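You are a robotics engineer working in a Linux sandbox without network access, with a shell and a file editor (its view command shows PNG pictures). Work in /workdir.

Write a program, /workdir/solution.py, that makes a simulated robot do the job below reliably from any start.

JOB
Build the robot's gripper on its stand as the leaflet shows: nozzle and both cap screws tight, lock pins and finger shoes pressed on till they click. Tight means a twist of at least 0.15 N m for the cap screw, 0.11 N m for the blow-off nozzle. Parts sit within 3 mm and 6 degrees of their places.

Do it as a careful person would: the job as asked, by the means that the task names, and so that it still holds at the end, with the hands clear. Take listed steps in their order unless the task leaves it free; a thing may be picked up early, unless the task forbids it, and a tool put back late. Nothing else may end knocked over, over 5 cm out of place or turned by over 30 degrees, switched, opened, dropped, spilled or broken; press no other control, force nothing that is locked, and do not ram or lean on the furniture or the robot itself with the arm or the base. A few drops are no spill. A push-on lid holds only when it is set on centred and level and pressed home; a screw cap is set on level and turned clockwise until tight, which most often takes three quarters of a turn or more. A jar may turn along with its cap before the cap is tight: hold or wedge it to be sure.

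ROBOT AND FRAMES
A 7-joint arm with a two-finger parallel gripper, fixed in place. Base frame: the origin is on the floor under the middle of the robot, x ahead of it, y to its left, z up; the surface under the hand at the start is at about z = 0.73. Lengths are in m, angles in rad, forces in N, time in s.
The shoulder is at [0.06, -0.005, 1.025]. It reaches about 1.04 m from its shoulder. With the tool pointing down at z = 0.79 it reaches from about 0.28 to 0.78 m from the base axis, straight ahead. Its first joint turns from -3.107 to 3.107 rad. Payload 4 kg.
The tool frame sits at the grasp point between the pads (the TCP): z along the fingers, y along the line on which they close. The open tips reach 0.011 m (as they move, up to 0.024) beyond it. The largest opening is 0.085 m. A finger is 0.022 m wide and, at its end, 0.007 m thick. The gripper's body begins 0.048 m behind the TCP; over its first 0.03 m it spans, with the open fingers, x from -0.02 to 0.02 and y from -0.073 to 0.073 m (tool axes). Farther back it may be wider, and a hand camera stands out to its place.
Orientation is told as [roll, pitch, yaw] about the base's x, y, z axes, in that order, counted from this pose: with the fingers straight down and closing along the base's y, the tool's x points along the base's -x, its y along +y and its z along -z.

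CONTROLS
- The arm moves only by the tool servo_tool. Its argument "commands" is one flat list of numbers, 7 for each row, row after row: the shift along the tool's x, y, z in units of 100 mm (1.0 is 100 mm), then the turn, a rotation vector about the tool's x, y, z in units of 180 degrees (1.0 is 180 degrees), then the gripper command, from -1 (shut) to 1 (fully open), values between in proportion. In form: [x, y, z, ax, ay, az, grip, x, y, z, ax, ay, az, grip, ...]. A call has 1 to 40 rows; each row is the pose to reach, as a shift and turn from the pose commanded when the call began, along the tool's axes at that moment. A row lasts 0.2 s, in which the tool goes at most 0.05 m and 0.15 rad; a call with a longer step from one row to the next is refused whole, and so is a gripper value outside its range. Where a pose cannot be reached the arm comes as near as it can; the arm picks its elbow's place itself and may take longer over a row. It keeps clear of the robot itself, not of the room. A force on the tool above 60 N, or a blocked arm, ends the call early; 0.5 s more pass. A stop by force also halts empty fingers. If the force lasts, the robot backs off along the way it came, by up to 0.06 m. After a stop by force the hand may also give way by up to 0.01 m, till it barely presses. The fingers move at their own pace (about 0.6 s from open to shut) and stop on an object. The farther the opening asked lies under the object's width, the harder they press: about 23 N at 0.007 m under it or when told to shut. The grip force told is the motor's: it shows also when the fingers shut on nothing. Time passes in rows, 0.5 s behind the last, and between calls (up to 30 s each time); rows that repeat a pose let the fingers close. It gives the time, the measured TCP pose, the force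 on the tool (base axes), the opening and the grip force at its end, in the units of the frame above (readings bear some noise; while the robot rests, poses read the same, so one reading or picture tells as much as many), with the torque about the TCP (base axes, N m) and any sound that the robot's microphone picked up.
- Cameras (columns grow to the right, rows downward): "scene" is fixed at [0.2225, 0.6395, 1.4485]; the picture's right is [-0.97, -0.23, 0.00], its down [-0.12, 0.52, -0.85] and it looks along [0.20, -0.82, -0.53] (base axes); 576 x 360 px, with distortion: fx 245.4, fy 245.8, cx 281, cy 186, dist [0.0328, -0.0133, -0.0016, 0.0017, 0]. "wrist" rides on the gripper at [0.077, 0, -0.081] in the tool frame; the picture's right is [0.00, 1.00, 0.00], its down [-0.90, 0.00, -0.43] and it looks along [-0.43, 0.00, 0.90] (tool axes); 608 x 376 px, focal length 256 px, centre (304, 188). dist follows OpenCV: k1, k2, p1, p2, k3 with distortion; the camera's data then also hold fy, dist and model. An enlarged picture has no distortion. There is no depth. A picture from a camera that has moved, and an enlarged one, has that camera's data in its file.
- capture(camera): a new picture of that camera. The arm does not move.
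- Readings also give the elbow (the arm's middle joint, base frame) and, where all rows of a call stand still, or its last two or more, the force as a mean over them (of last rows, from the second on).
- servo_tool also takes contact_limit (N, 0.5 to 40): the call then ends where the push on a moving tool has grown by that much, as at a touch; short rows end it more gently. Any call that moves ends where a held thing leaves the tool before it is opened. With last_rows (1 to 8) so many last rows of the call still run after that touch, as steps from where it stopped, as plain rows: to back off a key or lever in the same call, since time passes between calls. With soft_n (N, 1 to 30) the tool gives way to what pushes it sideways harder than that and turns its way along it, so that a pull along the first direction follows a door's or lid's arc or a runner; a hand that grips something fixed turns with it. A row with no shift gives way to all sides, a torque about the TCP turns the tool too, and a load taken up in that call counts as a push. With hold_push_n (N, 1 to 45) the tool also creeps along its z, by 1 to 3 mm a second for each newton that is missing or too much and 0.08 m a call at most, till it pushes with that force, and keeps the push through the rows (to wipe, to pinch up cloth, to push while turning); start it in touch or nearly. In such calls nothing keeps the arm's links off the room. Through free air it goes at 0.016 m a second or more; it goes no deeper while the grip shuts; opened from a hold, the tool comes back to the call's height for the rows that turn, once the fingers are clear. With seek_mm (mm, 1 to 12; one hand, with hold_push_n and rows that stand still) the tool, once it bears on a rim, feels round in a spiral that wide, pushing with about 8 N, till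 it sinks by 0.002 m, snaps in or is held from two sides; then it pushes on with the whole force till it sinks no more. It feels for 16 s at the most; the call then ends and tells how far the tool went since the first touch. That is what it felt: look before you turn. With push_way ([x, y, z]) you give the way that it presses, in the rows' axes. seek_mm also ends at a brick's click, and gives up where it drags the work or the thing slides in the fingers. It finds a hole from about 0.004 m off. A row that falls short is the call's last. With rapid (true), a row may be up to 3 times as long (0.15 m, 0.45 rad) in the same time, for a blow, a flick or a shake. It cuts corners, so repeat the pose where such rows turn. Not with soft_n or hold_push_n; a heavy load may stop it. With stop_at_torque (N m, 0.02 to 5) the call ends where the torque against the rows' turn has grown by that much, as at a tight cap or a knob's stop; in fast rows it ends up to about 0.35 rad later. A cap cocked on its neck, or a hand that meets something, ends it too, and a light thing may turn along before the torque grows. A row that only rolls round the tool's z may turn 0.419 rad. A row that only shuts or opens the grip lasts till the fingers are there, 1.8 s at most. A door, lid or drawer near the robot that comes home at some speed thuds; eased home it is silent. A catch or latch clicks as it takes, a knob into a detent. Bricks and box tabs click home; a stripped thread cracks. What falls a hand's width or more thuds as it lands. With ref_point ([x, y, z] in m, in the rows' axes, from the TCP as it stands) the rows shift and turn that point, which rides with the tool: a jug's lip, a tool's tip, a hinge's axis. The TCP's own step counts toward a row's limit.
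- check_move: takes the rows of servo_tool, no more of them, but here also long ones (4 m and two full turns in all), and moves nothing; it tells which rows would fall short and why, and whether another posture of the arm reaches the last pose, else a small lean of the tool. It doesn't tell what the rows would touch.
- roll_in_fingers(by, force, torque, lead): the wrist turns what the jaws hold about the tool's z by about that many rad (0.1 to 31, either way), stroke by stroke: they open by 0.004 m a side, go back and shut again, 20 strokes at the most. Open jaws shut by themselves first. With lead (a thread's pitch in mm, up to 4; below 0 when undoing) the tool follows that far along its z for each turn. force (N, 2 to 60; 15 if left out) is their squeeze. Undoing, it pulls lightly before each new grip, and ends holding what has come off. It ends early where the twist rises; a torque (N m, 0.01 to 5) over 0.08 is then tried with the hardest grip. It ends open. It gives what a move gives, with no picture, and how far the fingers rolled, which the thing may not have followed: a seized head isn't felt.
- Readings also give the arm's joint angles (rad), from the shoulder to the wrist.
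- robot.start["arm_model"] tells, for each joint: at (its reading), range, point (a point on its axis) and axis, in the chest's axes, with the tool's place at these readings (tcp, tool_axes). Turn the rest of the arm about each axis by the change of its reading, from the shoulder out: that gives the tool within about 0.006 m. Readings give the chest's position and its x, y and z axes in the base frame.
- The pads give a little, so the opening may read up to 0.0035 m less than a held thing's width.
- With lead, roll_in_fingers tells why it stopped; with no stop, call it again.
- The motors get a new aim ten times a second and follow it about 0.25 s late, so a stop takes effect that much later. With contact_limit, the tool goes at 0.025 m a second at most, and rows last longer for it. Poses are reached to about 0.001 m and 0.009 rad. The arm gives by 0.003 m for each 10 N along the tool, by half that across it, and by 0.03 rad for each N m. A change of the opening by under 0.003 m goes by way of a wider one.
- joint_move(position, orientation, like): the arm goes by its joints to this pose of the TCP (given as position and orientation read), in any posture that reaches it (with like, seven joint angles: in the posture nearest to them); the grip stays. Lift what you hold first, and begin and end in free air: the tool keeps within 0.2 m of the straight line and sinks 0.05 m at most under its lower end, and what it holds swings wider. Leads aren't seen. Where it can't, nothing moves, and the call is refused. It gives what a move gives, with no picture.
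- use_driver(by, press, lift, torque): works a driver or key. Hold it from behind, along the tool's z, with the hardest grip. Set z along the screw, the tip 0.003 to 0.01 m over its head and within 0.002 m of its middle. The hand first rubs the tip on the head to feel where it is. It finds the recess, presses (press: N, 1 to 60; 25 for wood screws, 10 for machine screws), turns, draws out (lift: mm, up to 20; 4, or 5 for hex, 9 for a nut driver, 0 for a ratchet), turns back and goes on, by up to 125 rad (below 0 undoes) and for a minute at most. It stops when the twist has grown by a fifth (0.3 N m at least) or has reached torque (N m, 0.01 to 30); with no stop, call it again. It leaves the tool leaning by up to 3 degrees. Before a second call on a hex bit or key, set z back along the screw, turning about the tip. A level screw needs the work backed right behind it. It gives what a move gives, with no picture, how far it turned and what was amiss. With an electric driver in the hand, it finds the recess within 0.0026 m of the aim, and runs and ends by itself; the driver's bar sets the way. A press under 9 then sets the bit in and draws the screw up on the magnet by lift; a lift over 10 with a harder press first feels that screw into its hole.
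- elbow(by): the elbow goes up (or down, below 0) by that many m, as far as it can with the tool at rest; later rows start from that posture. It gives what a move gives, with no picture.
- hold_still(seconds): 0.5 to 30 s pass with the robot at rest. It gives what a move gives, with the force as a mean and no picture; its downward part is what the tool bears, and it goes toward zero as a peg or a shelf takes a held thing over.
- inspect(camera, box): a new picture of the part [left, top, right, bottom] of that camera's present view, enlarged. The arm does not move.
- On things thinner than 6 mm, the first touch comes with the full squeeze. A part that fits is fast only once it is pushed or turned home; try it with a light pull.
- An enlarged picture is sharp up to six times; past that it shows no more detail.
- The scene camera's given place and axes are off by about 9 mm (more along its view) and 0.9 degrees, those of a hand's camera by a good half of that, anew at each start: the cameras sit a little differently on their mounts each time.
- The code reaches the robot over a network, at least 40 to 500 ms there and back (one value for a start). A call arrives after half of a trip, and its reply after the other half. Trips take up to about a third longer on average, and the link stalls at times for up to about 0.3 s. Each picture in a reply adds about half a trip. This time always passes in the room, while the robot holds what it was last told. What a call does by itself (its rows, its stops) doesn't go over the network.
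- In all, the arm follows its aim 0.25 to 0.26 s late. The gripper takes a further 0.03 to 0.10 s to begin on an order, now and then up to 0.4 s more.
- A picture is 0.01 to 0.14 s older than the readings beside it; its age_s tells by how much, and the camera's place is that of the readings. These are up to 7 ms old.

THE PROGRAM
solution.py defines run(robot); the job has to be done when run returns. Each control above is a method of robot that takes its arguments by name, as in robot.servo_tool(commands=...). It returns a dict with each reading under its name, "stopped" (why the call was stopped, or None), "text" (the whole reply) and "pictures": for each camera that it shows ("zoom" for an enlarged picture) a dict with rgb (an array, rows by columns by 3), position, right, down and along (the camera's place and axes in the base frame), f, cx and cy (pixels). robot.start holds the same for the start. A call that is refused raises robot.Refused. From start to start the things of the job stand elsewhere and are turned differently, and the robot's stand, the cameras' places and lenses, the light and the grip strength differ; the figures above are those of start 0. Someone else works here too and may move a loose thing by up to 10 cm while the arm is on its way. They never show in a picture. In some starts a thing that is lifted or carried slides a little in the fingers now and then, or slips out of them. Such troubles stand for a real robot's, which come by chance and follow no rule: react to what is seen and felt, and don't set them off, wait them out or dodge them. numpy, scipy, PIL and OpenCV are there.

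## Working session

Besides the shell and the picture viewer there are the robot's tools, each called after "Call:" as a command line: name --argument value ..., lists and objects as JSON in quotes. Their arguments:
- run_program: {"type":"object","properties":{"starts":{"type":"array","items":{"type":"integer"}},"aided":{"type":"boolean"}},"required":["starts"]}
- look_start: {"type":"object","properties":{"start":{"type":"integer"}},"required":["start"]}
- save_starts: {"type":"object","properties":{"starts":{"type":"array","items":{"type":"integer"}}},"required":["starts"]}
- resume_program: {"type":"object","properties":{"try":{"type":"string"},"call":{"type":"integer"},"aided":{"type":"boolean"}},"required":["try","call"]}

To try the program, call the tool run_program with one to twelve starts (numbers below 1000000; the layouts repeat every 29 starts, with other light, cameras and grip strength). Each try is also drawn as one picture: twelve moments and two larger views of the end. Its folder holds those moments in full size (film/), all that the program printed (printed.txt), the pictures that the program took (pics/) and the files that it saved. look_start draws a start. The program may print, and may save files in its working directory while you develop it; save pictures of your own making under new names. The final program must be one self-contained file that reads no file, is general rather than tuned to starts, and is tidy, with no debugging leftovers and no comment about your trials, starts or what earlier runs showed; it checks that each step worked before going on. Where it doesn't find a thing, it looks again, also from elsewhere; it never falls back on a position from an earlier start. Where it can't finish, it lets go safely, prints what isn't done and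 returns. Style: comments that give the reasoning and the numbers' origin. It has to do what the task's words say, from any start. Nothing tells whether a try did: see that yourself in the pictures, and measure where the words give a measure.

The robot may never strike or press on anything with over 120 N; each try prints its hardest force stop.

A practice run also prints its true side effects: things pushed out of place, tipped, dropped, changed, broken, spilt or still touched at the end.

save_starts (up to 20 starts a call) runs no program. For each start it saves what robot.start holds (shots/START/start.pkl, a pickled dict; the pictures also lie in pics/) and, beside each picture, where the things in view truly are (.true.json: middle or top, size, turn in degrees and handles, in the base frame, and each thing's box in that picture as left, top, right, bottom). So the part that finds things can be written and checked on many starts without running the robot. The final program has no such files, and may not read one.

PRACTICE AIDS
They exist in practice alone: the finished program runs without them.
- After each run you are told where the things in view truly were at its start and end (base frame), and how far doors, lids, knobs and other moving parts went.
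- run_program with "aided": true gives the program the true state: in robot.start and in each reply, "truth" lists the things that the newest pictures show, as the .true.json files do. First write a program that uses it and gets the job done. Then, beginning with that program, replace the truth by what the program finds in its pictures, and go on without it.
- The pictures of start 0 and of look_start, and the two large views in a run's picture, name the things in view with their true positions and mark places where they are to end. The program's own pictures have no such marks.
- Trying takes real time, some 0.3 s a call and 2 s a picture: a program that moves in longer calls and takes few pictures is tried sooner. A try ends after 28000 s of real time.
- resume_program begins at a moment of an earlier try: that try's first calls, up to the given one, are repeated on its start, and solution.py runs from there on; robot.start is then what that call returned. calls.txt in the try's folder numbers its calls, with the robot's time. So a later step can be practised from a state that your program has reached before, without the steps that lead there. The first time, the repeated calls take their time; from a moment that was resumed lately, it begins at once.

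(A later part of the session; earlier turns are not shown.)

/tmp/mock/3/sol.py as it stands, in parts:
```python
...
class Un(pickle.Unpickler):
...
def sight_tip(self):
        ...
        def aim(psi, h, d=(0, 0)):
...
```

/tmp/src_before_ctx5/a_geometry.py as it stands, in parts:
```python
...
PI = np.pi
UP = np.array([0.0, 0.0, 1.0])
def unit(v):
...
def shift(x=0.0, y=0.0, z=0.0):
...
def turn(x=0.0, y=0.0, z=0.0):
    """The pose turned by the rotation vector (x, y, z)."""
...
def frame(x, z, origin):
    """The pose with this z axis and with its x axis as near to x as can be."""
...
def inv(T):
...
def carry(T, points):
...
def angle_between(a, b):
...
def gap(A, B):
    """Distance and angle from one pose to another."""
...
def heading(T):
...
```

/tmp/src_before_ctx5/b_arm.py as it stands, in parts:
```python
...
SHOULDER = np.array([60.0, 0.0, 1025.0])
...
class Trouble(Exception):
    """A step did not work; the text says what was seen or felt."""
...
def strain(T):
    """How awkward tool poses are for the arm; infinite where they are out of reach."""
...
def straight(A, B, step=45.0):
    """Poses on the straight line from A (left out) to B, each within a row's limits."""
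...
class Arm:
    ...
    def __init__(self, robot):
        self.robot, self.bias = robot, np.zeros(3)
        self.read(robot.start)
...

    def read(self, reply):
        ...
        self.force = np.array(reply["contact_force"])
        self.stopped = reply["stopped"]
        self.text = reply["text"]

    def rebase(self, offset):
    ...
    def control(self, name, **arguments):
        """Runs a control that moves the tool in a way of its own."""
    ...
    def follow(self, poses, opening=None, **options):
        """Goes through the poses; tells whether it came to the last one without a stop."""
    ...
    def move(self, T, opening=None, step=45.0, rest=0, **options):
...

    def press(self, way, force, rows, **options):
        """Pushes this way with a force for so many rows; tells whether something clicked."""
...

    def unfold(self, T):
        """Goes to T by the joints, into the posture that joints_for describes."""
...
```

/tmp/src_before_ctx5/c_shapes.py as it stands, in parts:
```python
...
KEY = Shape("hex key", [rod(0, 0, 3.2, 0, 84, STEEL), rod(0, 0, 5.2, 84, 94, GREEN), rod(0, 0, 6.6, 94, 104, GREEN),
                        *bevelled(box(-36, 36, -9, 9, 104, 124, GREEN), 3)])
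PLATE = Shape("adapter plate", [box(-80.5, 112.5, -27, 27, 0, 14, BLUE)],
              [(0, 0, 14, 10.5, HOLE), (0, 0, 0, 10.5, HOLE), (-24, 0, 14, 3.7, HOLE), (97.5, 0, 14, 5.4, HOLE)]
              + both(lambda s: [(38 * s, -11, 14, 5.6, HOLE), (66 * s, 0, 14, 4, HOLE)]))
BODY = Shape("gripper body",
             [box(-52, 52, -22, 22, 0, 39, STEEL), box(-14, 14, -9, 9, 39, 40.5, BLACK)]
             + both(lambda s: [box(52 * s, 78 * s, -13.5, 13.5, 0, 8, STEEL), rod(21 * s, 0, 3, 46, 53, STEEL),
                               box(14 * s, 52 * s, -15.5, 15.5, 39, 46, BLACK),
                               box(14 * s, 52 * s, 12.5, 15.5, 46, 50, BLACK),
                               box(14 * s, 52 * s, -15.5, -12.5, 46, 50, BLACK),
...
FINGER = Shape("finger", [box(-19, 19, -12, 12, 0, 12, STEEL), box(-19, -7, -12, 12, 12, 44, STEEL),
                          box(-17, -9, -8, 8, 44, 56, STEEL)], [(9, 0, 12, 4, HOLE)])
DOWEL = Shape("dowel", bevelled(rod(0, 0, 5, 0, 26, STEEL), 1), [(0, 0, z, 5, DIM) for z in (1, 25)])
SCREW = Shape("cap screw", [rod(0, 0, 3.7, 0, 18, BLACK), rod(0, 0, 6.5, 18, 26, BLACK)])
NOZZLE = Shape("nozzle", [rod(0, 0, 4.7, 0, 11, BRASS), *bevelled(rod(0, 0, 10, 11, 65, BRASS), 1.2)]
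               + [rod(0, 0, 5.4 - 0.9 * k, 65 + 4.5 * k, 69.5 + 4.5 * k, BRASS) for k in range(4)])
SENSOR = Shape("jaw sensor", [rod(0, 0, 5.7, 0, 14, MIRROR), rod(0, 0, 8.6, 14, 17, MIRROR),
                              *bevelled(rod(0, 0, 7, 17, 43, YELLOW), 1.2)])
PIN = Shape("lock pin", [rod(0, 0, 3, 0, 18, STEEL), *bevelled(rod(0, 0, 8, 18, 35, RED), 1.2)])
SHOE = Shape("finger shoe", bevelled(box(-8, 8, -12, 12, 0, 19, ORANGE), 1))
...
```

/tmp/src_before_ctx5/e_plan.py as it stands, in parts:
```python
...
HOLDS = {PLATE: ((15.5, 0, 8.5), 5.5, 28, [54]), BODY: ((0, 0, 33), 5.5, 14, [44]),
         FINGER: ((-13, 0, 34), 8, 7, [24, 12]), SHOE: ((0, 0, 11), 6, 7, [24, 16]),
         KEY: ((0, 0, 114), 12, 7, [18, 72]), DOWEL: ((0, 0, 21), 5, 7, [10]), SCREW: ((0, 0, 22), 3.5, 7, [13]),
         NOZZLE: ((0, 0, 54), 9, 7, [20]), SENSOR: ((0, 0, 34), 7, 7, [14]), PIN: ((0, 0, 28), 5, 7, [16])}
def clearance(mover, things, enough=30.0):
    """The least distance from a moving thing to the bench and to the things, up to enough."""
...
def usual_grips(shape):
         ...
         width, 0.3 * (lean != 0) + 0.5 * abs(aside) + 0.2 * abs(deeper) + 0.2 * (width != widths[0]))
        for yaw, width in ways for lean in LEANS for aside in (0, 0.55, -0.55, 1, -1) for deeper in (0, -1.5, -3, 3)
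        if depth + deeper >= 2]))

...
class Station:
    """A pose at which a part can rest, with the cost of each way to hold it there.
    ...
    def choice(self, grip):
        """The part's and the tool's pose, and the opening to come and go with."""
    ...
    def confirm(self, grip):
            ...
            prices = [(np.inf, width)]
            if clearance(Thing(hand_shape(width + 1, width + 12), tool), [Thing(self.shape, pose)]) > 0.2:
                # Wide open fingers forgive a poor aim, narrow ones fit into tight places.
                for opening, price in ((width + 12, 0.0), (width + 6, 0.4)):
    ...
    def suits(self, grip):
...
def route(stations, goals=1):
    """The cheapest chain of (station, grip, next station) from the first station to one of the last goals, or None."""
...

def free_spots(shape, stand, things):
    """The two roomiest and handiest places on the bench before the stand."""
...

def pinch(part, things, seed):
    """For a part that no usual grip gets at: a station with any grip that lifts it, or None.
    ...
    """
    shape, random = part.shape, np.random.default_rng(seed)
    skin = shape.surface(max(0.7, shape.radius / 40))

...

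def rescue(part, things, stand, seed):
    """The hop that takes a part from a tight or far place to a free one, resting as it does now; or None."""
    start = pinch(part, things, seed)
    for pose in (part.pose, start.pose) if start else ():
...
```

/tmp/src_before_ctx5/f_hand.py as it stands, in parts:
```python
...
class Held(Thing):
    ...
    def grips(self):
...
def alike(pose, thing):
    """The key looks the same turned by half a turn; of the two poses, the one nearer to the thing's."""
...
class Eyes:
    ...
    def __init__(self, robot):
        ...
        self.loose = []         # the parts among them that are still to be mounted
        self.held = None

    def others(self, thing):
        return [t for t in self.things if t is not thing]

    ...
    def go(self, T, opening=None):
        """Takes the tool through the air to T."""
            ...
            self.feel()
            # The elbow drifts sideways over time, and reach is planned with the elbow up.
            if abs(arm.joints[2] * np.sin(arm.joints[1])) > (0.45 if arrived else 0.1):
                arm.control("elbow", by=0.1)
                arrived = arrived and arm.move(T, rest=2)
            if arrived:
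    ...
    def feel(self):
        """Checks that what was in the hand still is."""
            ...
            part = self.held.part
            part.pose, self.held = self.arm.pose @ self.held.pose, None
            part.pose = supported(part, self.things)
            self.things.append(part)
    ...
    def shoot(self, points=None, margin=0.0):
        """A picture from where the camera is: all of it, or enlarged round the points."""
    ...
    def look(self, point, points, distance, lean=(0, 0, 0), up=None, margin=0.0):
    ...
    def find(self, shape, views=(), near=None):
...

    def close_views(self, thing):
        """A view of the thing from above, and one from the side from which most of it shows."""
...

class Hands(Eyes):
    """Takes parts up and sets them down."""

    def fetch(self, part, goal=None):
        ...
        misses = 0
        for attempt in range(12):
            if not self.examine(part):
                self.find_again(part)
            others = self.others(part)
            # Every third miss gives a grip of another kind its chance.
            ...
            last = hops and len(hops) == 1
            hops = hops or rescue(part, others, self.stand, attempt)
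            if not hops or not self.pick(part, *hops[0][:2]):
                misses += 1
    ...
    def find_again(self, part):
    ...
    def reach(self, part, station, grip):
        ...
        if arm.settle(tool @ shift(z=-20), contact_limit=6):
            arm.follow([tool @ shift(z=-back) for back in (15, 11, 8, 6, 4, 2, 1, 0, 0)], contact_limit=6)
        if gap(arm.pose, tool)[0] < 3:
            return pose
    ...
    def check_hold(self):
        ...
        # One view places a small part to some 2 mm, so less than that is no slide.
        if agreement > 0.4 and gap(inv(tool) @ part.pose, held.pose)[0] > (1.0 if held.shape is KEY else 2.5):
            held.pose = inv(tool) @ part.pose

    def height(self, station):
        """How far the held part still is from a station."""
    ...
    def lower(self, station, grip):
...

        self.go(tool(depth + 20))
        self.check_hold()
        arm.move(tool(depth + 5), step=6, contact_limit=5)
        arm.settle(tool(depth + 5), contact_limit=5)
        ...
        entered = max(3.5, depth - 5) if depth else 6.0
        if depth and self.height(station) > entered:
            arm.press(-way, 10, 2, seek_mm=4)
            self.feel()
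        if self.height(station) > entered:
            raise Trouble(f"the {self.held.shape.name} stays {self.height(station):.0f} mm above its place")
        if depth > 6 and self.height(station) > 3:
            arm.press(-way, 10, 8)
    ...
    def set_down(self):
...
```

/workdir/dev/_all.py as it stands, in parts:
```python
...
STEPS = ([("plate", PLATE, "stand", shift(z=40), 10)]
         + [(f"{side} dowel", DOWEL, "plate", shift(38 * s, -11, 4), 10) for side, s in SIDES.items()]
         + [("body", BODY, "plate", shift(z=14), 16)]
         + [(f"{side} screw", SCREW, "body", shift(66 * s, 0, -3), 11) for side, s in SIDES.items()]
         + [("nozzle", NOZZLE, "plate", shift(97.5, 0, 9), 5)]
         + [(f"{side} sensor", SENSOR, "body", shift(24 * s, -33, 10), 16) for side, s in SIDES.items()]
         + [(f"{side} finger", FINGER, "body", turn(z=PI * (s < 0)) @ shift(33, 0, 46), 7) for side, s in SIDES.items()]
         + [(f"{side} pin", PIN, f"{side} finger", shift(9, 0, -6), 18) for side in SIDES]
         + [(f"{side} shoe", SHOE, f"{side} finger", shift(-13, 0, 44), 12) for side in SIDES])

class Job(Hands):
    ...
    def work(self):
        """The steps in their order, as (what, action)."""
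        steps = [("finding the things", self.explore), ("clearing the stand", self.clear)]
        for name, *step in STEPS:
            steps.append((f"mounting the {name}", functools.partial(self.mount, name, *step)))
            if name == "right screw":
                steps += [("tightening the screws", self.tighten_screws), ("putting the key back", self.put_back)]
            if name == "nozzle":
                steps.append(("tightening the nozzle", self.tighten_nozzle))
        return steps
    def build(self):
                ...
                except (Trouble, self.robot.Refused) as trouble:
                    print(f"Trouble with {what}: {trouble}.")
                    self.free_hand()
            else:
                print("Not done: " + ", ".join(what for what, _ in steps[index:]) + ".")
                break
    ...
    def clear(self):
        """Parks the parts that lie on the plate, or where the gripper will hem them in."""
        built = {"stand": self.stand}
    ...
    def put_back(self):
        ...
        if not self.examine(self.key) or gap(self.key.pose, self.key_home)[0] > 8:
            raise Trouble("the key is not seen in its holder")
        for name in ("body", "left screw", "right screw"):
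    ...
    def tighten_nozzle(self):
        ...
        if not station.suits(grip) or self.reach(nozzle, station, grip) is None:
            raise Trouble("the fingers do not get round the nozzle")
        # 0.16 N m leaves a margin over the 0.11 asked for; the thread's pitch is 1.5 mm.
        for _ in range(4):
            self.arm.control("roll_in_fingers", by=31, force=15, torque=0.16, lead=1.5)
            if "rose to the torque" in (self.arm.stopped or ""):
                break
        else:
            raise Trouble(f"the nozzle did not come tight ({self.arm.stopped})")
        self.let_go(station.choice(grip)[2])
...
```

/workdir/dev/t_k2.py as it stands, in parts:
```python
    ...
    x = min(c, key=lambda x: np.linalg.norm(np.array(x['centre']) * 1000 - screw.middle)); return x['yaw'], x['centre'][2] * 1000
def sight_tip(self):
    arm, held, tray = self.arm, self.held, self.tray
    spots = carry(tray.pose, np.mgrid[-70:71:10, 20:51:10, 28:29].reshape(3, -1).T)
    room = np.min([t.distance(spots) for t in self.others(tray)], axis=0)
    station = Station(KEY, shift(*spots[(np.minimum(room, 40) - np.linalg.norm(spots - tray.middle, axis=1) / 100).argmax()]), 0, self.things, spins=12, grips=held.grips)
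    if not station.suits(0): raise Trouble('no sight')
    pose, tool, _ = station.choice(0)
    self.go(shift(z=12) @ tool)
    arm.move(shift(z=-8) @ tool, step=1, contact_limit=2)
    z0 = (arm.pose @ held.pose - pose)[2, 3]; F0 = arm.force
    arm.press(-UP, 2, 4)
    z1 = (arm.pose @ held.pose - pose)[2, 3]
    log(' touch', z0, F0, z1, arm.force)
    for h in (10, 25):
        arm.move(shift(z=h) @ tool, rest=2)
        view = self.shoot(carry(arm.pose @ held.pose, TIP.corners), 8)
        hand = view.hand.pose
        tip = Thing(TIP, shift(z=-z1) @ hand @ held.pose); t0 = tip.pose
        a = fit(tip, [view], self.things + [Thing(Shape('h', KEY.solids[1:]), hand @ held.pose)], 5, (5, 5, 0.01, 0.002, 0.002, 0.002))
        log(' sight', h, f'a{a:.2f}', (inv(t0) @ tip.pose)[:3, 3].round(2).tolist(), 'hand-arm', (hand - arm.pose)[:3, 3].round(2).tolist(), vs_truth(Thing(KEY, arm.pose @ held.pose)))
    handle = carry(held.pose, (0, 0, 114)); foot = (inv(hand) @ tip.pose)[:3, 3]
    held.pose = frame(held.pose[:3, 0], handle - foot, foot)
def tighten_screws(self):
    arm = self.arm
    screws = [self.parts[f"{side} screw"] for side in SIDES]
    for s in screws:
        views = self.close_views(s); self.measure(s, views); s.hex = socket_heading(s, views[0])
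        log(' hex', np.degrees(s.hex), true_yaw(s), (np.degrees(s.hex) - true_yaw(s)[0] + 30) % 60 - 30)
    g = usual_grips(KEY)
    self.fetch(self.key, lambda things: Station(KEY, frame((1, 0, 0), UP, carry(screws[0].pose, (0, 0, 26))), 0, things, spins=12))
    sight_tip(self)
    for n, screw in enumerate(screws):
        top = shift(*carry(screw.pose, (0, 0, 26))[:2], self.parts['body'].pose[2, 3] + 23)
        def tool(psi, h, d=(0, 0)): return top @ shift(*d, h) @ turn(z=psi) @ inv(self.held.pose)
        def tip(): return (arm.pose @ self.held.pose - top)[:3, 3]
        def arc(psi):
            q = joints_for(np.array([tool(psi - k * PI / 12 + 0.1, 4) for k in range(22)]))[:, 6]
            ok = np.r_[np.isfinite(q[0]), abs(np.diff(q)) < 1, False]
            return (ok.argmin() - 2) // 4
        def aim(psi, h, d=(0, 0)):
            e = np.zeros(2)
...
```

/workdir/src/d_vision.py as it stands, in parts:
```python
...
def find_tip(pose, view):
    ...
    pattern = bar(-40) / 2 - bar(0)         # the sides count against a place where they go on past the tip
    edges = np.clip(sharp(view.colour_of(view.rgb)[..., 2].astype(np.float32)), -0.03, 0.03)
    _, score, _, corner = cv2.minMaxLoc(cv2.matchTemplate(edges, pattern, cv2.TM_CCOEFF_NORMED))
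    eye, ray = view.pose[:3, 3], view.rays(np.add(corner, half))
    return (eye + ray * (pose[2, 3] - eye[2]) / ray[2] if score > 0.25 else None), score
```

View /tmp/u2.png

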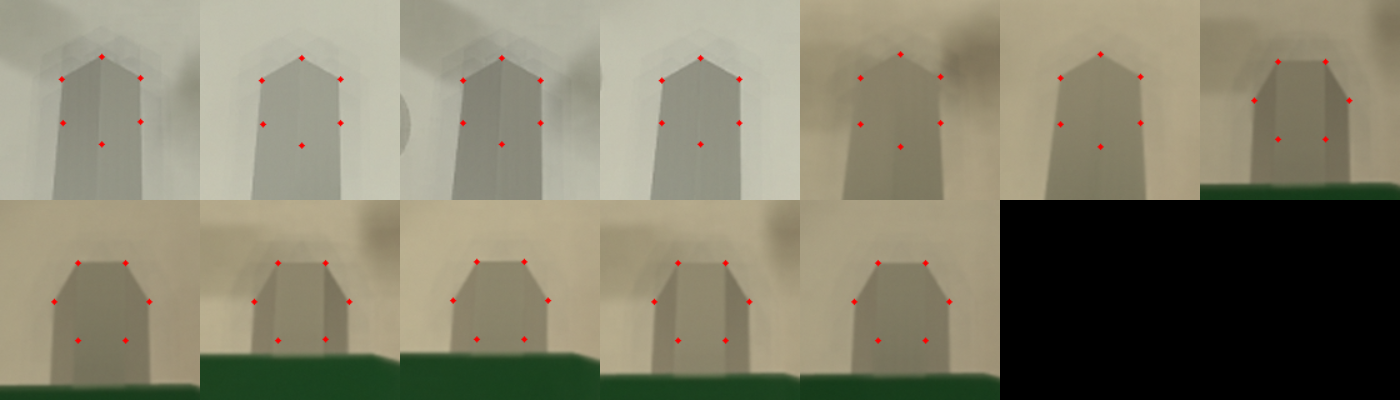

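```bash
cd /workdir; python3 - <<'E'
def sub(f,a,b):
    s=open(f).read(); assert s.count(a)==1,(f,a,s.count(a)); open(f,'w').write(s.replace(a,b))
def between(f,a,b,new):
    s=open(f).read(); i=s.index(a); j=s.index(b,i); open(f,'w').write(s[:i]+new+s[j:])
b,d,e,f='src/b_arm.py','src/d_vision.py','src/e_plan.py','src/f_hand.py'
sub(d,'''    edges = np.clip(sharp(view.colour_of(view.rgb)[..., 2].astype(np.float32)), -0.03, 0.03)
''','''    colours = view.colour_of(view.rgb).astype(np.float32)
    handle = cv2.blur(np.float32(colours[..., 0] < -0.3), (half // 3,) * 2) > 0.02
    edges = np.clip(sharp(colours[..., 2]), -0.03, 0.03) * ~handle
''')
sub(d,'''    return (eye + ray * (pose[2, 3] - eye[2]) / ray[2] if score > 0.25 else None), score''','''    return eye + ray * (pose[2, 3] - eye[2]) / ray[2] if score > 0.3 else None      # a true tip scores over 0.4''')
# arm
sub(b,"self.robot, self.bias = robot, np.zeros(3)","self.robot, self.bias, self.clicks = robot, np.zeros(3), 0")
sub(b,'''        self.stopped = reply["stopped"]
        self.text = reply["text"]
''','''        self.stopped = reply["stopped"] or ""
        self.clicks += any(line.startswith("heard") and ("snap" in line or "click" in line)
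                           for line in reply["text"].splitlines())
''')
between(b,"    def press(","    def unfold(",'''    def press(self, way, force, poses, **options):
        """Pushes this way with a force, through these poses or for so many rows."""
        poses = [self.aim] * poses if isinstance(poses, int) else poses
        self.follow(poses, hold_push_n=force, push_way=(way @ self.aim[:3, :3]).tolist(), **options)
        self.aim = self.pose

    def raise_elbow(self, allowed):
        """The elbow drifts sideways over time, and reach is planned with it up. Tells whether it had to move."""
        drifted = abs(self.joints[2] * np.sin(self.joints[1])) > allowed
        if drifted:
            self.control("elbow", by=0.1)
        return drifted

''')
# plan
sub(e,"DOWEL: ((0, 0, 21), 5, 7, [10]), SCREW: ((0, 0, 22), 3.5, 7, [13])","DOWEL: ((0, 0, 21), 7, 7, [10]), SCREW: ((0, 0, 22), 7, 7, [13])")
sub(e,'''for aside in (0, 0.55, -0.55, 1, -1) for deeper in (0, -1.5, -3, 3)
        if depth + deeper >= 2]))''','''for aside in (0, 0.55, -0.55, 1, -1)
        for deeper in (0, -1.5, -3, -5, -8, 3) if depth + deeper >= 2]))''')
sub(e,'''            if clearance(Thing(hand_shape(width + 1, width + 12), tool), [Thing(self.shape, pose)]) > 0.2:
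''','''            proven = len(self.grips.cost) == 1
            if proven or clearance(Thing(hand_shape(width + 1, width + 12), tool), [Thing(self.shape, pose)]) > 0.2:
''')
sub(e,'''def free_spots(''','''def best_grip(station):
    """The cheapest grip at a station."""
    hops = route([station, station])
    if not hops:
        raise Trouble(f"the fingers do not get to the {station.shape.name}")
    return hops[0][1]


def free_spots(''')
# eyes
sub(f,'''            # The elbow drifts sideways over time, and reach is planned with the elbow up.
            if abs(arm.joints[2] * np.sin(arm.joints[1])) > (0.45 if arrived else 0.1):
                arm.control("elbow", by=0.1)
                arrived''','''            if arm.raise_elbow(0.45 if arrived else 0.1):
                arrived''')
sub(f,'''            part.pose, self.held = self.arm.pose @ self.held.pose, None
''','''            part.pose, part.belief, self.held = self.arm.pose @ self.held.pose, 0.0, None
''')
between(f,"    def close_views(","\n\nclass Hands",'''    def close_views(self, thing, choice=min):
        """A view of the thing from above, and one from the side from which the least of it is hidden."""
        middle, corners = thing.middle, carry(thing.pose, thing.shape.corners)
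        distance, outward = 170 + 1.2 * thing.shape.radius, unit((middle - SHOULDER) * (1, 1, 0))
        points = thing.skin()[::7]

        def hidden(lean):
            eye = middle - unit(lean - UP) * distance
            return np.mean(cast(self.others(thing), eye, unit(points - eye))[0] < np.linalg.norm(points - eye, axis=1))

        side = choice(sorted((0.55 * np.cross(UP, outward) * s + 0.15 * outward for s in (1, -1)), key=hidden))
        return [view for lean in (0 * side, side) for view in self.look(middle, corners, distance, lean, margin=16)]

    def measure(self, thing, views, others, rise=4.0):
        """Fits a thing that is about where it was thought to be, and up to rise higher or lower; it may lean."""
        axis = thing.pose[:3, abs(thing.pose[2, :3]).argmax()]
        level, middle = abs(axis[2]) > 0.99, thing.middle
        upward = axis * np.sign(axis[2])
        squared = shift(*middle) @ turn(*unit(np.cross(upward, UP)) * angle_between(upward, UP)) @ shift(*-middle) @ thing.pose
        tries = []
        for tilt, pose in ((0.002, squared), (0.1, thing.pose))[not level:]:
            trial = Thing(thing.shape, pose)
            score = belief(trial, views, others, 4, leeway=(20, 20, rise, tilt, tilt, 1))
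            # Resting straight is exact where it holds, so a lean has to be plain to be believed.
            doubt = 0.08 + (abs(trial.pose[2, :3]).max() > np.cos(0.035))
            tries.append((score - doubt * (level and tilt == 0.1), score, trial.pose))
        _, thing.belief, thing.pose = max(tries, key=lambda t: t[0])

    def measure_at_rest(self, thing, views, others):
        """Fits a loose thing. What is under it tells its height better than the views do, unless it is propped up."""
        self.measure(thing, views, others)
        resting_thing = Thing(thing.shape, supported(thing, others))
        sunk = (resting_thing.pose - thing.pose)[2, 3]
        self.measure(resting_thing, views, others, rise=0.05)
        if resting_thing.belief > thing.belief * (0.7 if abs(sunk) < 2.5 or (sunk > 0 and thing.upright) else 1):
            thing.pose, thing.belief = resting_thing.pose, resting_thing.belief

    def examine(self, thing):
        """Looks closely at a loose thing and puts its pose right; tells whether it is there."""
        views, others = self.close_views(thing), self.others(thing)
        self.measure_at_rest(thing, views, others)
        for rival in search(thing.shape, views, others, 1)[:1] if thing.belief < 0.6 else ():
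            if np.linalg.norm(rival.middle - thing.middle) < 40:
                self.measure_at_rest(rival, views, others)
                if rival.belief > thing.belief:
                    thing.pose, thing.belief = alike(rival.pose, thing), rival.belief
        if thing.shape is SHOE and thing.belief > 0.35:
            self.find_hollow(thing, views)
        return thing.belief > 0.35

    def find_hollow(self, shoe, views):
        """Tells a shoe's foot from its top, by a look at one of them."""
        poses = shoe.pose, shoe.pose @ shift(z=19) @ UPSIDE_DOWN
        for pose, reverse in (poses, poses[::-1]):
            foot, inward = pose[:3, 3], pose[:3, 2]
            if abs(inward[2]) < 0.5:
                views = self.look(foot, carry(pose, SHOE.corners), 200, 0.9 * inward, margin=10)
            for view in views:
                eye = view.pose[:3, 3]
                free = cast(self.others(shoe), eye, unit(foot - eye)[None])[0][0] > np.linalg.norm(foot - eye)
                if free and unit(foot - eye) @ inward > 0.3:
                    shoe.pose = pose if hollow(pose, view) else reverse
                    return
''')
sub(f,"def close_views(self, thing, choice=min):","def close_views(self, thing, choice=0):")
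sub(f,"side = choice(sorted((0.55 * np.cross(UP, outward) * s + 0.15 * outward for s in (1, -1)), key=hidden))","side = sorted((0.55 * np.cross(UP, outward) * s + 0.15 * outward for s in (1, -1)), key=hidden)[choice]")
sub(f,'''from which the least of it is hidden."""''','''from which the least of it is hidden (choice 1: the other)."""''')
sub(f,'''        for attempt in range(12):
            if not self.examine(part):
                self.find_again(part)
''','''        for attempt in range(10):
            if misses > 3:
                break
            if not (part.belief and self.examine(part)):
                self.find_again(part)
''')
sub(f,'''            hops = hops or rescue(part, others, self.stand, attempt)
''','''            hops = hops or rescue(part, others, self.stand, self.random)
''')
sub(f,"for attempt in range(10):","for _ in range(10):")
sub(f,"        self.held = None\n\n    def others","        self.held = None\n        self.random = np.random.default_rng(0)\n\n    def others")
sub(e,"def pinch(part, things, seed):","def pinch(part, things, random):")
sub(e,"shape, random = part.shape, np.random.default_rng(seed)\n    skin = shape.surface","shape = part.shape\n    skin = shape.surface")
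sub(e,"def rescue(part, things, stand, seed):","def rescue(part, things, stand, random):")
sub(e,"start = pinch(part, things, seed)","start = pinch(part, things, random)")
sub(f,'''            arm.follow([tool @ shift(z=-back) for back in (15, 11, 8, 6, 4, 2, 1, 0, 0)], contact_limit=6)
''','''            if arm.follow([tool @ shift(z=-back) for back in (15, 11, 8, 6, 4, 2, 1, 0, 0, 0)], contact_limit=6):
                if gap(arm.pose, tool)[0] > 1.2:
                    arm.aim = arm.pose
                    arm.move(tool, rest=2, contact_limit=6)
''')
sub(f,"> (1.0 if held.shape is KEY else 2.5):","> 2.5:")
sub(f,'''    def height(self, station):''','''    def sight_tip(self):
        """Finds the held key's tip, which a small pivot in the fingers moves far.

        One view cannot tell its height from its place, so it first touches the tray.
        """
        arm, held, tray = self.arm, self.held, self.tray
        spots = carry(tray.pose, np.mgrid[-70:71:10, 30:51:10, 28:29].reshape(3, -1).T)
        room = np.minimum(np.min([t.distance(spots) for t in self.others(tray)], axis=0), 40)
        spots = spots[np.argsort(np.linalg.norm(spots - tray.middle, axis=1) / 100 - room)]
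        stations = (Station(KEY, shift(*spot), 0, self.things, spins=12, grips=held.grips) for spot in spots[:6])
        station = next((s for s in stations if s.suits(0)), None)
        if station is None:
            return
        pose, tool, _ = station.choice(0)
        self.go(shift(z=15) @ tool)
        arm.move(shift(z=-10) @ tool, step=1.5, contact_limit=2)
        arm.press(-UP, 2, 4)
        held.pose = held.pose @ shift(z=-self.height(station))
        arm.move(shift(z=25) @ tool, rest=2)
        self.feel()
        view = self.shoot((arm.pose @ held.pose)[None, :3, 3], 18)
        tip = find_tip(view.hand.pose @ held.pose, view)
        if tip is not None:
            tip = carry(inv(view.hand.pose), tip)
            held.pose = frame(held.pose[:3, 0], carry(held.pose, HOLDS[KEY][0]) - tip, tip)

    def tap(self, part, force):
        """Pushes on a part's top with the shut fingers; tells how much higher it is than its pose has it."""
        arm = self.arm
        station = Station(part.shape, part.pose, 0, self.others(part), usual_grips(part.shape).straight)
        tool = station.choice(best_grip(station))[1]
        tool = shift(z=part.skin()[:, 2].max() + tip_reach(0) - tool[2, 3]) @ tool
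        self.go(shift(z=15) @ tool, 0)
        arm.move(shift(z=-10) @ tool, step=1.5, contact_limit=3)
        arm.press(-UP, force, 4 + force // 4)
        rise = (arm.pose - tool)[2, 3]
        arm.move(shift(z=30) @ arm.aim, step=10)
        return rise

    def height(self, station):''')
sub(f,'''        self.go(tool(depth + 20))
        self.check_hold()
''','''        if self.held.shape is KEY and depth:
            self.sight_tip()
        self.go(tool(depth + 20))
        if self.held.shape is not KEY:
            self.check_hold()
''')
sub(f,'''        if depth and self.height(station) > entered:
            arm.press(-way, 10, 2, seek_mm=4)
            self.feel()
        if self''','''        if depth and self.height(station) > entered:
            arm.press(-way, 5, 6)
        if depth and self.height(station) > entered:
            arm.press(-way, 10, 2, seek_mm=4)
        self.feel()
        if self''')
E
cat > src/g_job.py <<'E'
# ---------------------------------------------------------------- the job

# The leaflet's parts in their order: the shape, what it sits on, its pose on that, and how far it slides in.
SIDES = {"left": -1, "right": 1}
STEPS = {"plate": (PLATE, "stand", shift(z=40), 10),
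         **{f"{side} dowel": (DOWEL, "plate", shift(38 * s, -11, 4), 10) for side, s in SIDES.items()},
         "body": (BODY, "plate", shift(z=14), 16),
         **{f"{side} screw": (SCREW, "body", shift(66 * s, 0, -3), 11) for side, s in SIDES.items()},
         "nozzle": (NOZZLE, "plate", shift(97.5, 0, 9), 5),
         **{f"{side} sensor": (SENSOR, "body", shift(24 * s, -33, 10), 16) for side, s in SIDES.items()},
         **{f"{side} finger": (FINGER, "body", turn(z=PI * (s < 0)) @ shift(33, 0, 46), 7) for side, s in SIDES.items()},
         **{f"{side} pin": (PIN, f"{side} finger", shift(9, 0, -6), 18) for side in SIDES},
         **{f"{side} shoe": (SHOE, f"{side} finger", shift(-13, 0, 44), 12) for side in SIDES}}
LEAD = 1.25 / (2 * PI)      # an M8 screw sinks so many mm for each rad, 7 mm in all
BACKLASH = 0.07             # the key turns so far to either side in the socket


class Job(Hands):
    def __init__(self, robot):
        super().__init__(robot)
        self.parts = {}         # by the names of the steps
        self.tight = set()      # the names of the screws that are

    def work(self):
        """The steps in their order, as (what, action)."""
        steps = [("finding the things", self.explore), ("clearing the stand", self.clear)]
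        for name in STEPS:
            steps.append((f"mounting the {name}", functools.partial(self.mount, name)))
            if name == "right screw":
                steps += [("tightening the screws", self.tighten_screws), ("putting the key back", self.put_back)]
            if name == "nozzle":
                steps.append(("tightening the nozzle", self.tighten_nozzle))
        return steps

    def build(self):
        steps = self.work()
        for index, (what, action) in enumerate(steps):
            for _ in range(6):
                try:
                    action()
                    break
                except (Trouble, self.robot.Refused) as trouble:
                    print(f"Trouble with {what}: {trouble}.")
                    self.free_hand()
            else:
                print("Not done: " + ", ".join(what for what, _ in steps[index:]) + ".")
                break
        self.arm.move(shift(z=40) @ self.arm.aim, contact_limit=10)

    def clear(self):
        """Parks the parts that lie on the plate, or where the gripper will hem them in."""
        built = {"stand": self.stand}
        for name, (shape, base, pose, _) in STEPS.items():
            built[name] = Thing(shape, built[base].pose @ pose)
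        gripper = list(built.values())[1:]
        for part in sorted((t for t in self.loose if t.shape is not PLATE), key=lambda t: -t.pose[2, 3]):
            if not part.belief:
                self.find_again(part)
            lifted = [Thing(PLATE, shift(z=z) @ t.pose) for t in self.loose if t.shape is PLATE for z in (8, 22)]
            column = [Thing(part.shape, shift(z=z) @ part.pose) for z in (15, 40, 65)]
            if (clearance(Thing(part.shape, shift(z=4) @ part.pose), lifted, 1) < 0.5
                    or min(clearance(t, gripper, 12) for t in column) < 11):
                station, grip = self.fetch(part)
                self.lower(station, grip)
                self.release(station, grip)

    def next_part(self, shape):
        parts = [t for t in self.loose if t.shape is shape] or [self.find(shape)]
        part = max(parts, key=lambda t: t.belief + t.upright)
        self.loose = [t for t in self.loose if t is not part]
        return part

    def sits(self, part):
        """Looks whether a part sits where it was put, and notes how it has used its play."""
        pose, views = part.pose, []
        # The job allows 3 mm and 6 degrees, of which some is left for the error of the look.
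        # A screw that is not yet turned in may lean farther.
        slack = 1.8 if part.shape is SCREW else 1.0
        for side in (0, 1):
            seen = Thing(part.shape, pose)
            views += self.close_views(part, side)
            self.measure(seen, views, self.others(part))
            offset = np.linalg.norm((seen.middle - part.middle) * (1, 1, 0.8))
            angle = angle_between(seen.pose[:3, 2], UP) if part.shape.spins else gap(seen.pose, pose)[1]
            if seen.belief > 0.3 and offset < 2.5 * slack and angle < 0.09 * slack:
                part.pose = frame(seen.pose[:3, 0], UP, (*seen.middle[:2], 0)) @ shift(*-part.shape.middle[:2], pose[2, 3])
                return True
        return False

    def mount(self, name):
        shape, below, pose, depth = STEPS[name]
        base = self.parts.get(below, self.stand)
        if name not in self.parts:
            self.parts[name] = self.next_part(shape)
        elif base is not self.stand and not self.sits(base):
            # What went wrong has moved the part below too. It can be set anew while nothing else is on it.
            if not any(STEPS[other][1] == below for other in self.parts if other != name):
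                self.mount(below)
        part, pose = self.parts[name], base.pose @ pose
        station, grip = self.fetch(part, lambda things: Station(shape, pose, depth, things, usual_grips(shape).straight))
        snaps, clicks = shape in (PIN, SHOE), self.arm.clicks
        self.lower(station, grip)
        if snaps and self.arm.clicks == clicks:
            self.arm.press(-UP, 22, 10)         # more would push the part through the fingers
        self.release(station, grip)
        part.pose = station.choice(grip)[0]
        if snaps and self.arm.clicks == clicks and self.tap(part, 40) > 1.2 and self.arm.clicks == clicks:
            raise Trouble(f"the {shape.name} does not click")
        if not (snaps and self.arm.clicks > clicks or self.sits(part)):
            raise Trouble(f"the {shape.name} is not seen at its place")

    def tighten_screws(self):
        names = [f"{side} screw" for side in SIDES if f"{side} screw" not in self.tight]
        for name in names:
            screw = self.parts[name]
            screw.pose = shift(z=self.tap(screw, 4)) @ screw.pose
            if not -2.5 < (carry(screw.pose, (0, 0, 26)) - self.seat(name))[2] < 9.5:
                self.mount(name)
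                raise Trouble(f"the {name} did not stand in its thread")
            views = self.close_views(screw)
            self.measure(screw, views, self.others(screw), rise=0.05)
            if screw.belief < 0.3:
                raise Trouble(f"the {name} is not seen")
            yaw = socket_heading(screw, views[0])
            screw.pose = frame((np.cos(yaw), np.sin(yaw), 0), screw.pose[:3, 2], screw.pose[:3, 3])
        # A hand that leans by over 30 degrees cannot swing far round the key.
        self.fetch(self.key, lambda things: Station(KEY, shift(*self.seat(names[0]) + 8 * UP), 0, things,
                                                    usual_grips(KEY).poses[:, 2, 2] < -0.85, spins=12))
        self.sight_tip()
        for name in names:
            self.drive(self.parts[name], self.seat(name))
            self.tight.add(name)

    def seat(self, name):
        """Where the middle of a screw's top is when it is tight."""
        return carry(self.parts["body"].pose @ STEPS[name][2], (0, 0, 26 - 7))

    def key_at(self, point, yaw, rise=0.0):
        """The tool's pose that has the key upright, with its tip so far above the point."""
        return shift(*point + rise * UP) @ turn(z=yaw) @ inv(self.held.pose)

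    def key_yaw(self, near):
        return near + (heading(self.arm.pose @ self.held.pose) - near + PI) % (2 * PI) - PI

    def drive(self, screw, seat):
        """Turns a screw tight in strokes round the key, which need not lie along the tool's axis."""
        arm, top, socket = self.arm, carry(screw.pose, (0, 0, 26)), heading(screw.pose)
        yaws = np.arange(0, 4 * PI, PI / 24)
        within = np.isfinite(strain(np.array([self.key_at(seat, yaw, 5) for yaw in yaws])))
        arc = max((list(yaws[list(run)]) for fine, run in itertools.groupby(range(96), within.__getitem__) if fine),
                  key=len, default=[0])
        first, last = min(arc[-1], arc[0] + 5.2), arc[0]
        if first - last < 2:
            raise Trouble("the arm cannot swing the key")
        start = first - (first - socket) % (PI / 3)
        self.go(self.key_at(top, start, 20))
        while top[2] > seat[2] - 3:
            self.enter(top, start)
            tip = np.r_[seat[:2], (arm.pose @ self.held.pose)[2, 3]]

            def turning(a, b, step):
                poses = [self.key_at(tip, yaw, (yaw - start) * LEAD) for yaw in np.linspace(a, b, 2 + int(abs(a - b) / step))]
                return straight(arm.aim, poses[1]) + poses[2:]

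            # A fast stroke runs on after its stop, so that only feels for the seat. From there a slow one
            # goes on to 0.24 N m, which leaves a margin over the 0.15 asked for.
            arm.follow(turning(start, last, 0.135), stop_at_torque=0.12)
            yaw, tight = self.key_yaw((start + last) / 2), False
            if "torque" in arm.stopped:
                arm.follow(turning(yaw, yaw + BACKLASH, 0.1))
                arm.follow(turning(yaw + BACKLASH, yaw - 0.65, 0.02), stop_at_torque=0.24)
                yaw, tight = self.key_yaw(yaw), "torque" in arm.stopped
            self.feel()
            socket, top = yaw + BACKLASH, np.r_[seat[:2], top[2] - max(start - yaw - BACKLASH, 0) * LEAD]
            screw.pose = shift(*top - 26 * UP)
            out = turning(yaw, socket, 0.1) + [self.key_at(top, socket, rise) for rise in (-3, 0, 3, 6, 6, 6)]
            if tight:
                arm.follow(out + [self.key_at(top, socket, rise) for rise in (15, 25)])
                if top[2] > seat[2] + 2.5:
                    raise Trouble(f"the screw binds {top[2] - seat[2]:.0f} mm above its seat")
                screw.pose = shift(*seat - 26 * UP)
                return
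            start = first - (first - socket) % (PI / 3)
            back = np.linspace(socket, start, 2 + int(abs(start - socket) / 0.145))[1:]
            arm.follow(out + [self.key_at(top, yaw, 6) for yaw in back])
            arm.raise_elbow(0.6)
        raise Trouble("the screw does not come tight")

    def enter(self, top, yaw):
        """Sets the key into a screw's socket. There it sinks by 5 mm, but by 2 mm only if the flats don't match."""
        arm = self.arm

        def off(rise):
            return (arm.pose @ self.held.pose)[:3, 3] - top - rise * UP

        for attempt in range(4):
            if attempt == 2:
                self.sight_tip()
                self.go(self.key_at(top, yaw, 20))
            for _ in range(4):
                arm.move(self.key_at(top, yaw, 3), step=8, rest=2)
                if (abs(off(3)) < (0.6, 0.6, 1.5)).all():
                    break
                arm.aim = shift(*off(3)) @ arm.aim
            arm.move(self.key_at(top, yaw, -7), step=1.2, contact_limit=4)
            for twists in ([0] * 4, [0.1, 0.2, 0.1, 0, -0.1, -0.2, -0.1, 0, 0]):
                if off(0)[2] > -4:
                    tip = off(0) + top
                    arm.press(-UP, 5, [shift(*tip) @ turn(z=twist) @ shift(*-tip) @ arm.aim for twist in twists])
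            self.feel()
            if -8.5 < off(0)[2] < -3.5:
                return
            arm.move(shift(z=-off(6)[2]) @ arm.aim, step=4)
        raise Trouble("the key does not go into the screw")

    def put_back(self):
        station, grip = self.held and Station(KEY, self.key_home, 30, self.things, grips=self.held.grips), 0
        if not (station and station.suits(grip)):
            if self.held:
                self.set_down()
            station, grip = self.fetch(self.key, lambda things: Station(KEY, self.key_home, 30, things))
        self.lower(station, grip)
        self.release(station, grip)
        self.key.pose = self.key_home
        if not self.examine(self.key) or gap(self.key.pose, self.key_home)[0] > 8:
            raise Trouble("the key is not seen in its holder")

    def tighten_nozzle(self):
        nozzle = self.parts["nozzle"]
        station = Station(NOZZLE, nozzle.pose, 0, self.others(nozzle), usual_grips(NOZZLE).centred)
        grip = best_grip(station)
        if self.reach(nozzle, station, grip) is None:
            raise Trouble("the fingers do not get round the nozzle")
        # 0.16 N m leaves a margin over the 0.11 asked for; the thread's pitch is 1.5 mm.
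        for _ in range(4):
            self.arm.control("roll_in_fingers", by=31, force=15, torque=0.16, lead=1.5)
            if "rose to the torque" in self.arm.stopped:
                break
        else:
            raise Trouble(f"the nozzle did not come tight ({self.arm.stopped})")
        self.let_go(station.choice(grip)[2])
        nozzle.pose[2, 3] = self.parts["plate"].pose[2, 3] + 3
        if not self.sits(nozzle):
            raise Trouble("the nozzle is not seen at its place")


def run(robot):
    Job(robot).build()
E
grep -n "arm.stopped\|\.text" src/*.py | grep -v g_job
```

```text
src/f_hand.py:54:        raise Trouble(f"the arm did not get there ({arm.stopped or 'it fell short'})")
```

```bash
cd /workdir; ls; ls src dev; wc -l src/*; cat dev/build.py; cat dev/t_job.py; cat dev/o.py
```

```text
dev
pics
runs
shots
solution.py
src
start0
dev:
_all.py
base.py
build.py
c1.py
cal.pkl
cal0.py
col.npy
common.py
d0.npy
k0.py
k1.py
logs.py
m1.py
m2.py
m3.py
m4.py
meas.py
mock.py
mont.py
o.py
off.py
p1.py
p2.py
p3.py
p4.py
prof.py
q1.py
q2.py
q3.py
record.py
show.py
stats.py
t_job.py
t_k1.py
t_k2.py
t_survey.py
tile.py
tr.sh
u1.py
u2.py
v1.py
v10.py
v2.py
v3.py
v4.py
v5.py
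v6.py
v7.py
v8.py
v9.py

src:
0_head.py
a_geometry.py
b_arm.py
c_shapes.py
d_vision.py
e_plan.py
f_hand.py
g_job.py
     9 src/0_head.py
    62 src/a_geometry.py
   150 src/b_arm.py
   253 src/c_shapes.py
   449 src/d_vision.py
   302 src/e_plan.py
   445 src/f_hand.py
   248 src/g_job.py
  1918 total
"""usage: build.py [extra files]; no extras -> final program"""
import sys,glob
ex=sys.argv[1:]
out=''.join(open(f).read() for f in sorted(glob.glob('/workdir/src/*.py')))
if ex: out+=open('/workdir/dev/record.py').read()+''.join(open(f).read() for f in ex)
open('/workdir/solution.py','w').write(out.rstrip()+'\n')


# ---- development only: trace of the job
import time, pickle, traceback, os
TS_ = {'plate': (15.5, 0, 7), 'body': (0, -10.5, 26), 'finger': (0, 0, 28), 'pin': (0, 0, 17.5), 'sensor': (0, 0, 21.5), 'dowel': (0, 0, 13),
       'screw': (0, 0, 13), 'nozzle': (0, 0, 41.5), 'shoe': (0, 0, 9.5), 'key': (0, 0, 62)}
SHAPES_ = {v.name: v for v in list(globals().values()) if isinstance(v, Shape)}
OPT = {}
class Pk(pickle.Pickler):
    def persistent_id(s, o):
        if isinstance(o, Shape): return o.name
        if isinstance(o, (View, Recorder)): return '-'
        if isinstance(o, type) and o in (Thing, Camera, Arm): return '*' + o.__name__
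class Un(pickle.Unpickler):
    def persistent_load(s, n): return REC if n == '-' else globals()[n[1:]] if n[0] == '*' else SHAPES_[n]
def log(*a):
    TR.write(f"[{REC.n} {REC.t:.0f}s cpu{time.process_time():.0f}] " + ' '.join(str(np.round(x, 1)) if isinstance(x, (float, np.ndarray, np.floating)) else str(x) for x in a) + '\n'); TR.flush()
def vs_truth(t):
    k = t.shape.name.split()[-1]; c = [x for x in REC.truth if x['name'].split()[-1] == k]
    if k not in TS_ or not c: return ''
    m = carry(t.pose, TS_[k]); x = min(c, key=lambda x: np.linalg.norm(np.array(x['centre']) * 1000 - m))
    dy = (np.degrees(heading(t.pose)) - x['yaw'] + 90) % 180 - 90
    return f"err {np.round(m - np.array(x['centre']) * 1000, 1)} " + ('' if t.shape.spins else f"dyaw {dy:.1f} ") + f"tilt {np.degrees(angle_between(t.pose[:3, 2], UP)):.0f}/{x['tilt']}"
def where(t): return carry(inv(JOB.stand.pose), t.middle).round(0) if hasattr(JOB, 'stand') else t.middle.round(0)
def wrap(owner, name, after, before=None):
    f = owner[name] if isinstance(owner, dict) else getattr(owner, name)
    def g(*a, **k):
        if before: before(*a, **k)
        r = f(*a, **k)
        if after: after(r, *a, **k)
        return r
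    if isinstance(owner, dict): owner[name] = g
    else: setattr(owner, name, g)
def hops_text(h):
    return 'NONE' if not h else '>'.join(f"{np.degrees(angle_between(-a.choice(g)[1][:3, 2], UP)):.0f}/{np.degrees(angle_between(-b.choice(g)[1][:3, 2], UP)):.0f} w{a.grips.width[g]} o{a.choice(g)[2]}/{b.choice(g)[2]} c{a.cost[:, g].min():.1f}/{b.cost[:, g].min():.1f} at{(carry(inv(a.grips.poses[g]), a.grips.centre) - (0, 0, tip_reach(a.grips.width[g])))[::2].round()}" for a, g, b in h)
def run(robot):
    global REC, TR, JOB
    REC, TR = Recorder(robot), open('trace.txt', 'w')
    np.set_printoptions(suppress=True)
    wrap(Eyes, 'measure', lambda r, s, t, *a, **k: log(' measure', t.shape.name, where(t), f'b{t.belief:.2f}', vs_truth(t)))
    wrap(Eyes, 'discover', lambda r, s, sh, *a: log(' discover', sh.name, *[f'{where(t)} b{t.belief:.2f}' for t in r]))
    wrap(globals(), 'find_leaflet', lambda r, *a: log(' leaflet', where(r), f'b{r.belief:.2f}', 'cam', JOB.camera.error[:3, 3], 'bias', JOB.arm.bias))
    wrap(globals(), 'plan', lambda r, *a: log(' plan', hops_text(r)))
    wrap(globals(), 'rescue', lambda r, *a: log(' rescue', hops_text(r)))
    wrap(globals(), 'path', lambda r, *a: r is None and log(' path NONE'))
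    wrap(Hands, 'pick', lambda r, s, *a: log(' pick', r, 'width', s.arm.width))
    wrap(Hands, 'check_hold', lambda r, s: log(' hold', (s.held.pose - s.h0)[:3, 3], f'{np.degrees(gap(s.held.pose, s.h0)[1]):.1f}deg', vs_truth(Thing(s.held.shape, s.arm.pose @ s.held.pose))) if s.held else 0, lambda s: setattr(s, 'h0', s.held.pose))
    wrap(Hands, 'lower', lambda r, s, st, g, *a, **k: log(' lowered', (s.arm.pose @ s.held.pose - st.choice(g)[0])[:3, 3], 'F', s.arm.force))
    wrap(Arm, 'press', lambda r, s, w, f, *a, **k: log(' press', f, r, 'z', (s.pose @ JOB.held.pose)[2, 3] - 730 if JOB.held else s.pose[2, 3] - 730, 'F', s.force))
    wrap(Hands, 'free_hand', None, lambda s: log('!! TROUBLE', traceback.format_exc().split('\n')[-2]))
    if OPT.get('loose'):
        Job.tighten_screws = Job.tighten_nozzle = Job.put_back = lambda s: None
    REC.log = log
    JOB = job = Job(REC) if not OPT.get('state') else Job.__new__(Job)
    first = 0
    if OPT.get('state'):
        first, job.__dict__ = Un(open(OPT['state'], 'rb')).load(); job.lens = job.lens or dict(rgb=np.zeros((376, 608, 3)), f=256.5, cx=304, cy=188)
    def keep(k):
        d = dict(job.__dict__); d.pop('work'); d['lens'] = dict(job.lens, rgb=np.zeros((376, 608, 0)))
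        Pk(open(f'state{k:02d}_{REC.n}.pkl', 'wb')).dump((k, d))
    steps = job.work()
    def traced(k, what, action):
        def go():
            try:
                if hasattr(job, 'stand') and not job.held: keep(k)
            except Exception as e: log('keep failed', e)
            log('==', k, what); action()
        return what, go
    job.work = lambda: [traced(k, *s) for k, s in enumerate(steps) if first <= k <= OPT.get('last', 99)]
    try:
        job.build()
    except Exception:
        log(traceback.format_exc()); print(traceback.format_exc()[-400:])
    log('end'); print(f'{REC.n} calls, cpu {time.process_time():.0f}')
OPT.update()
```

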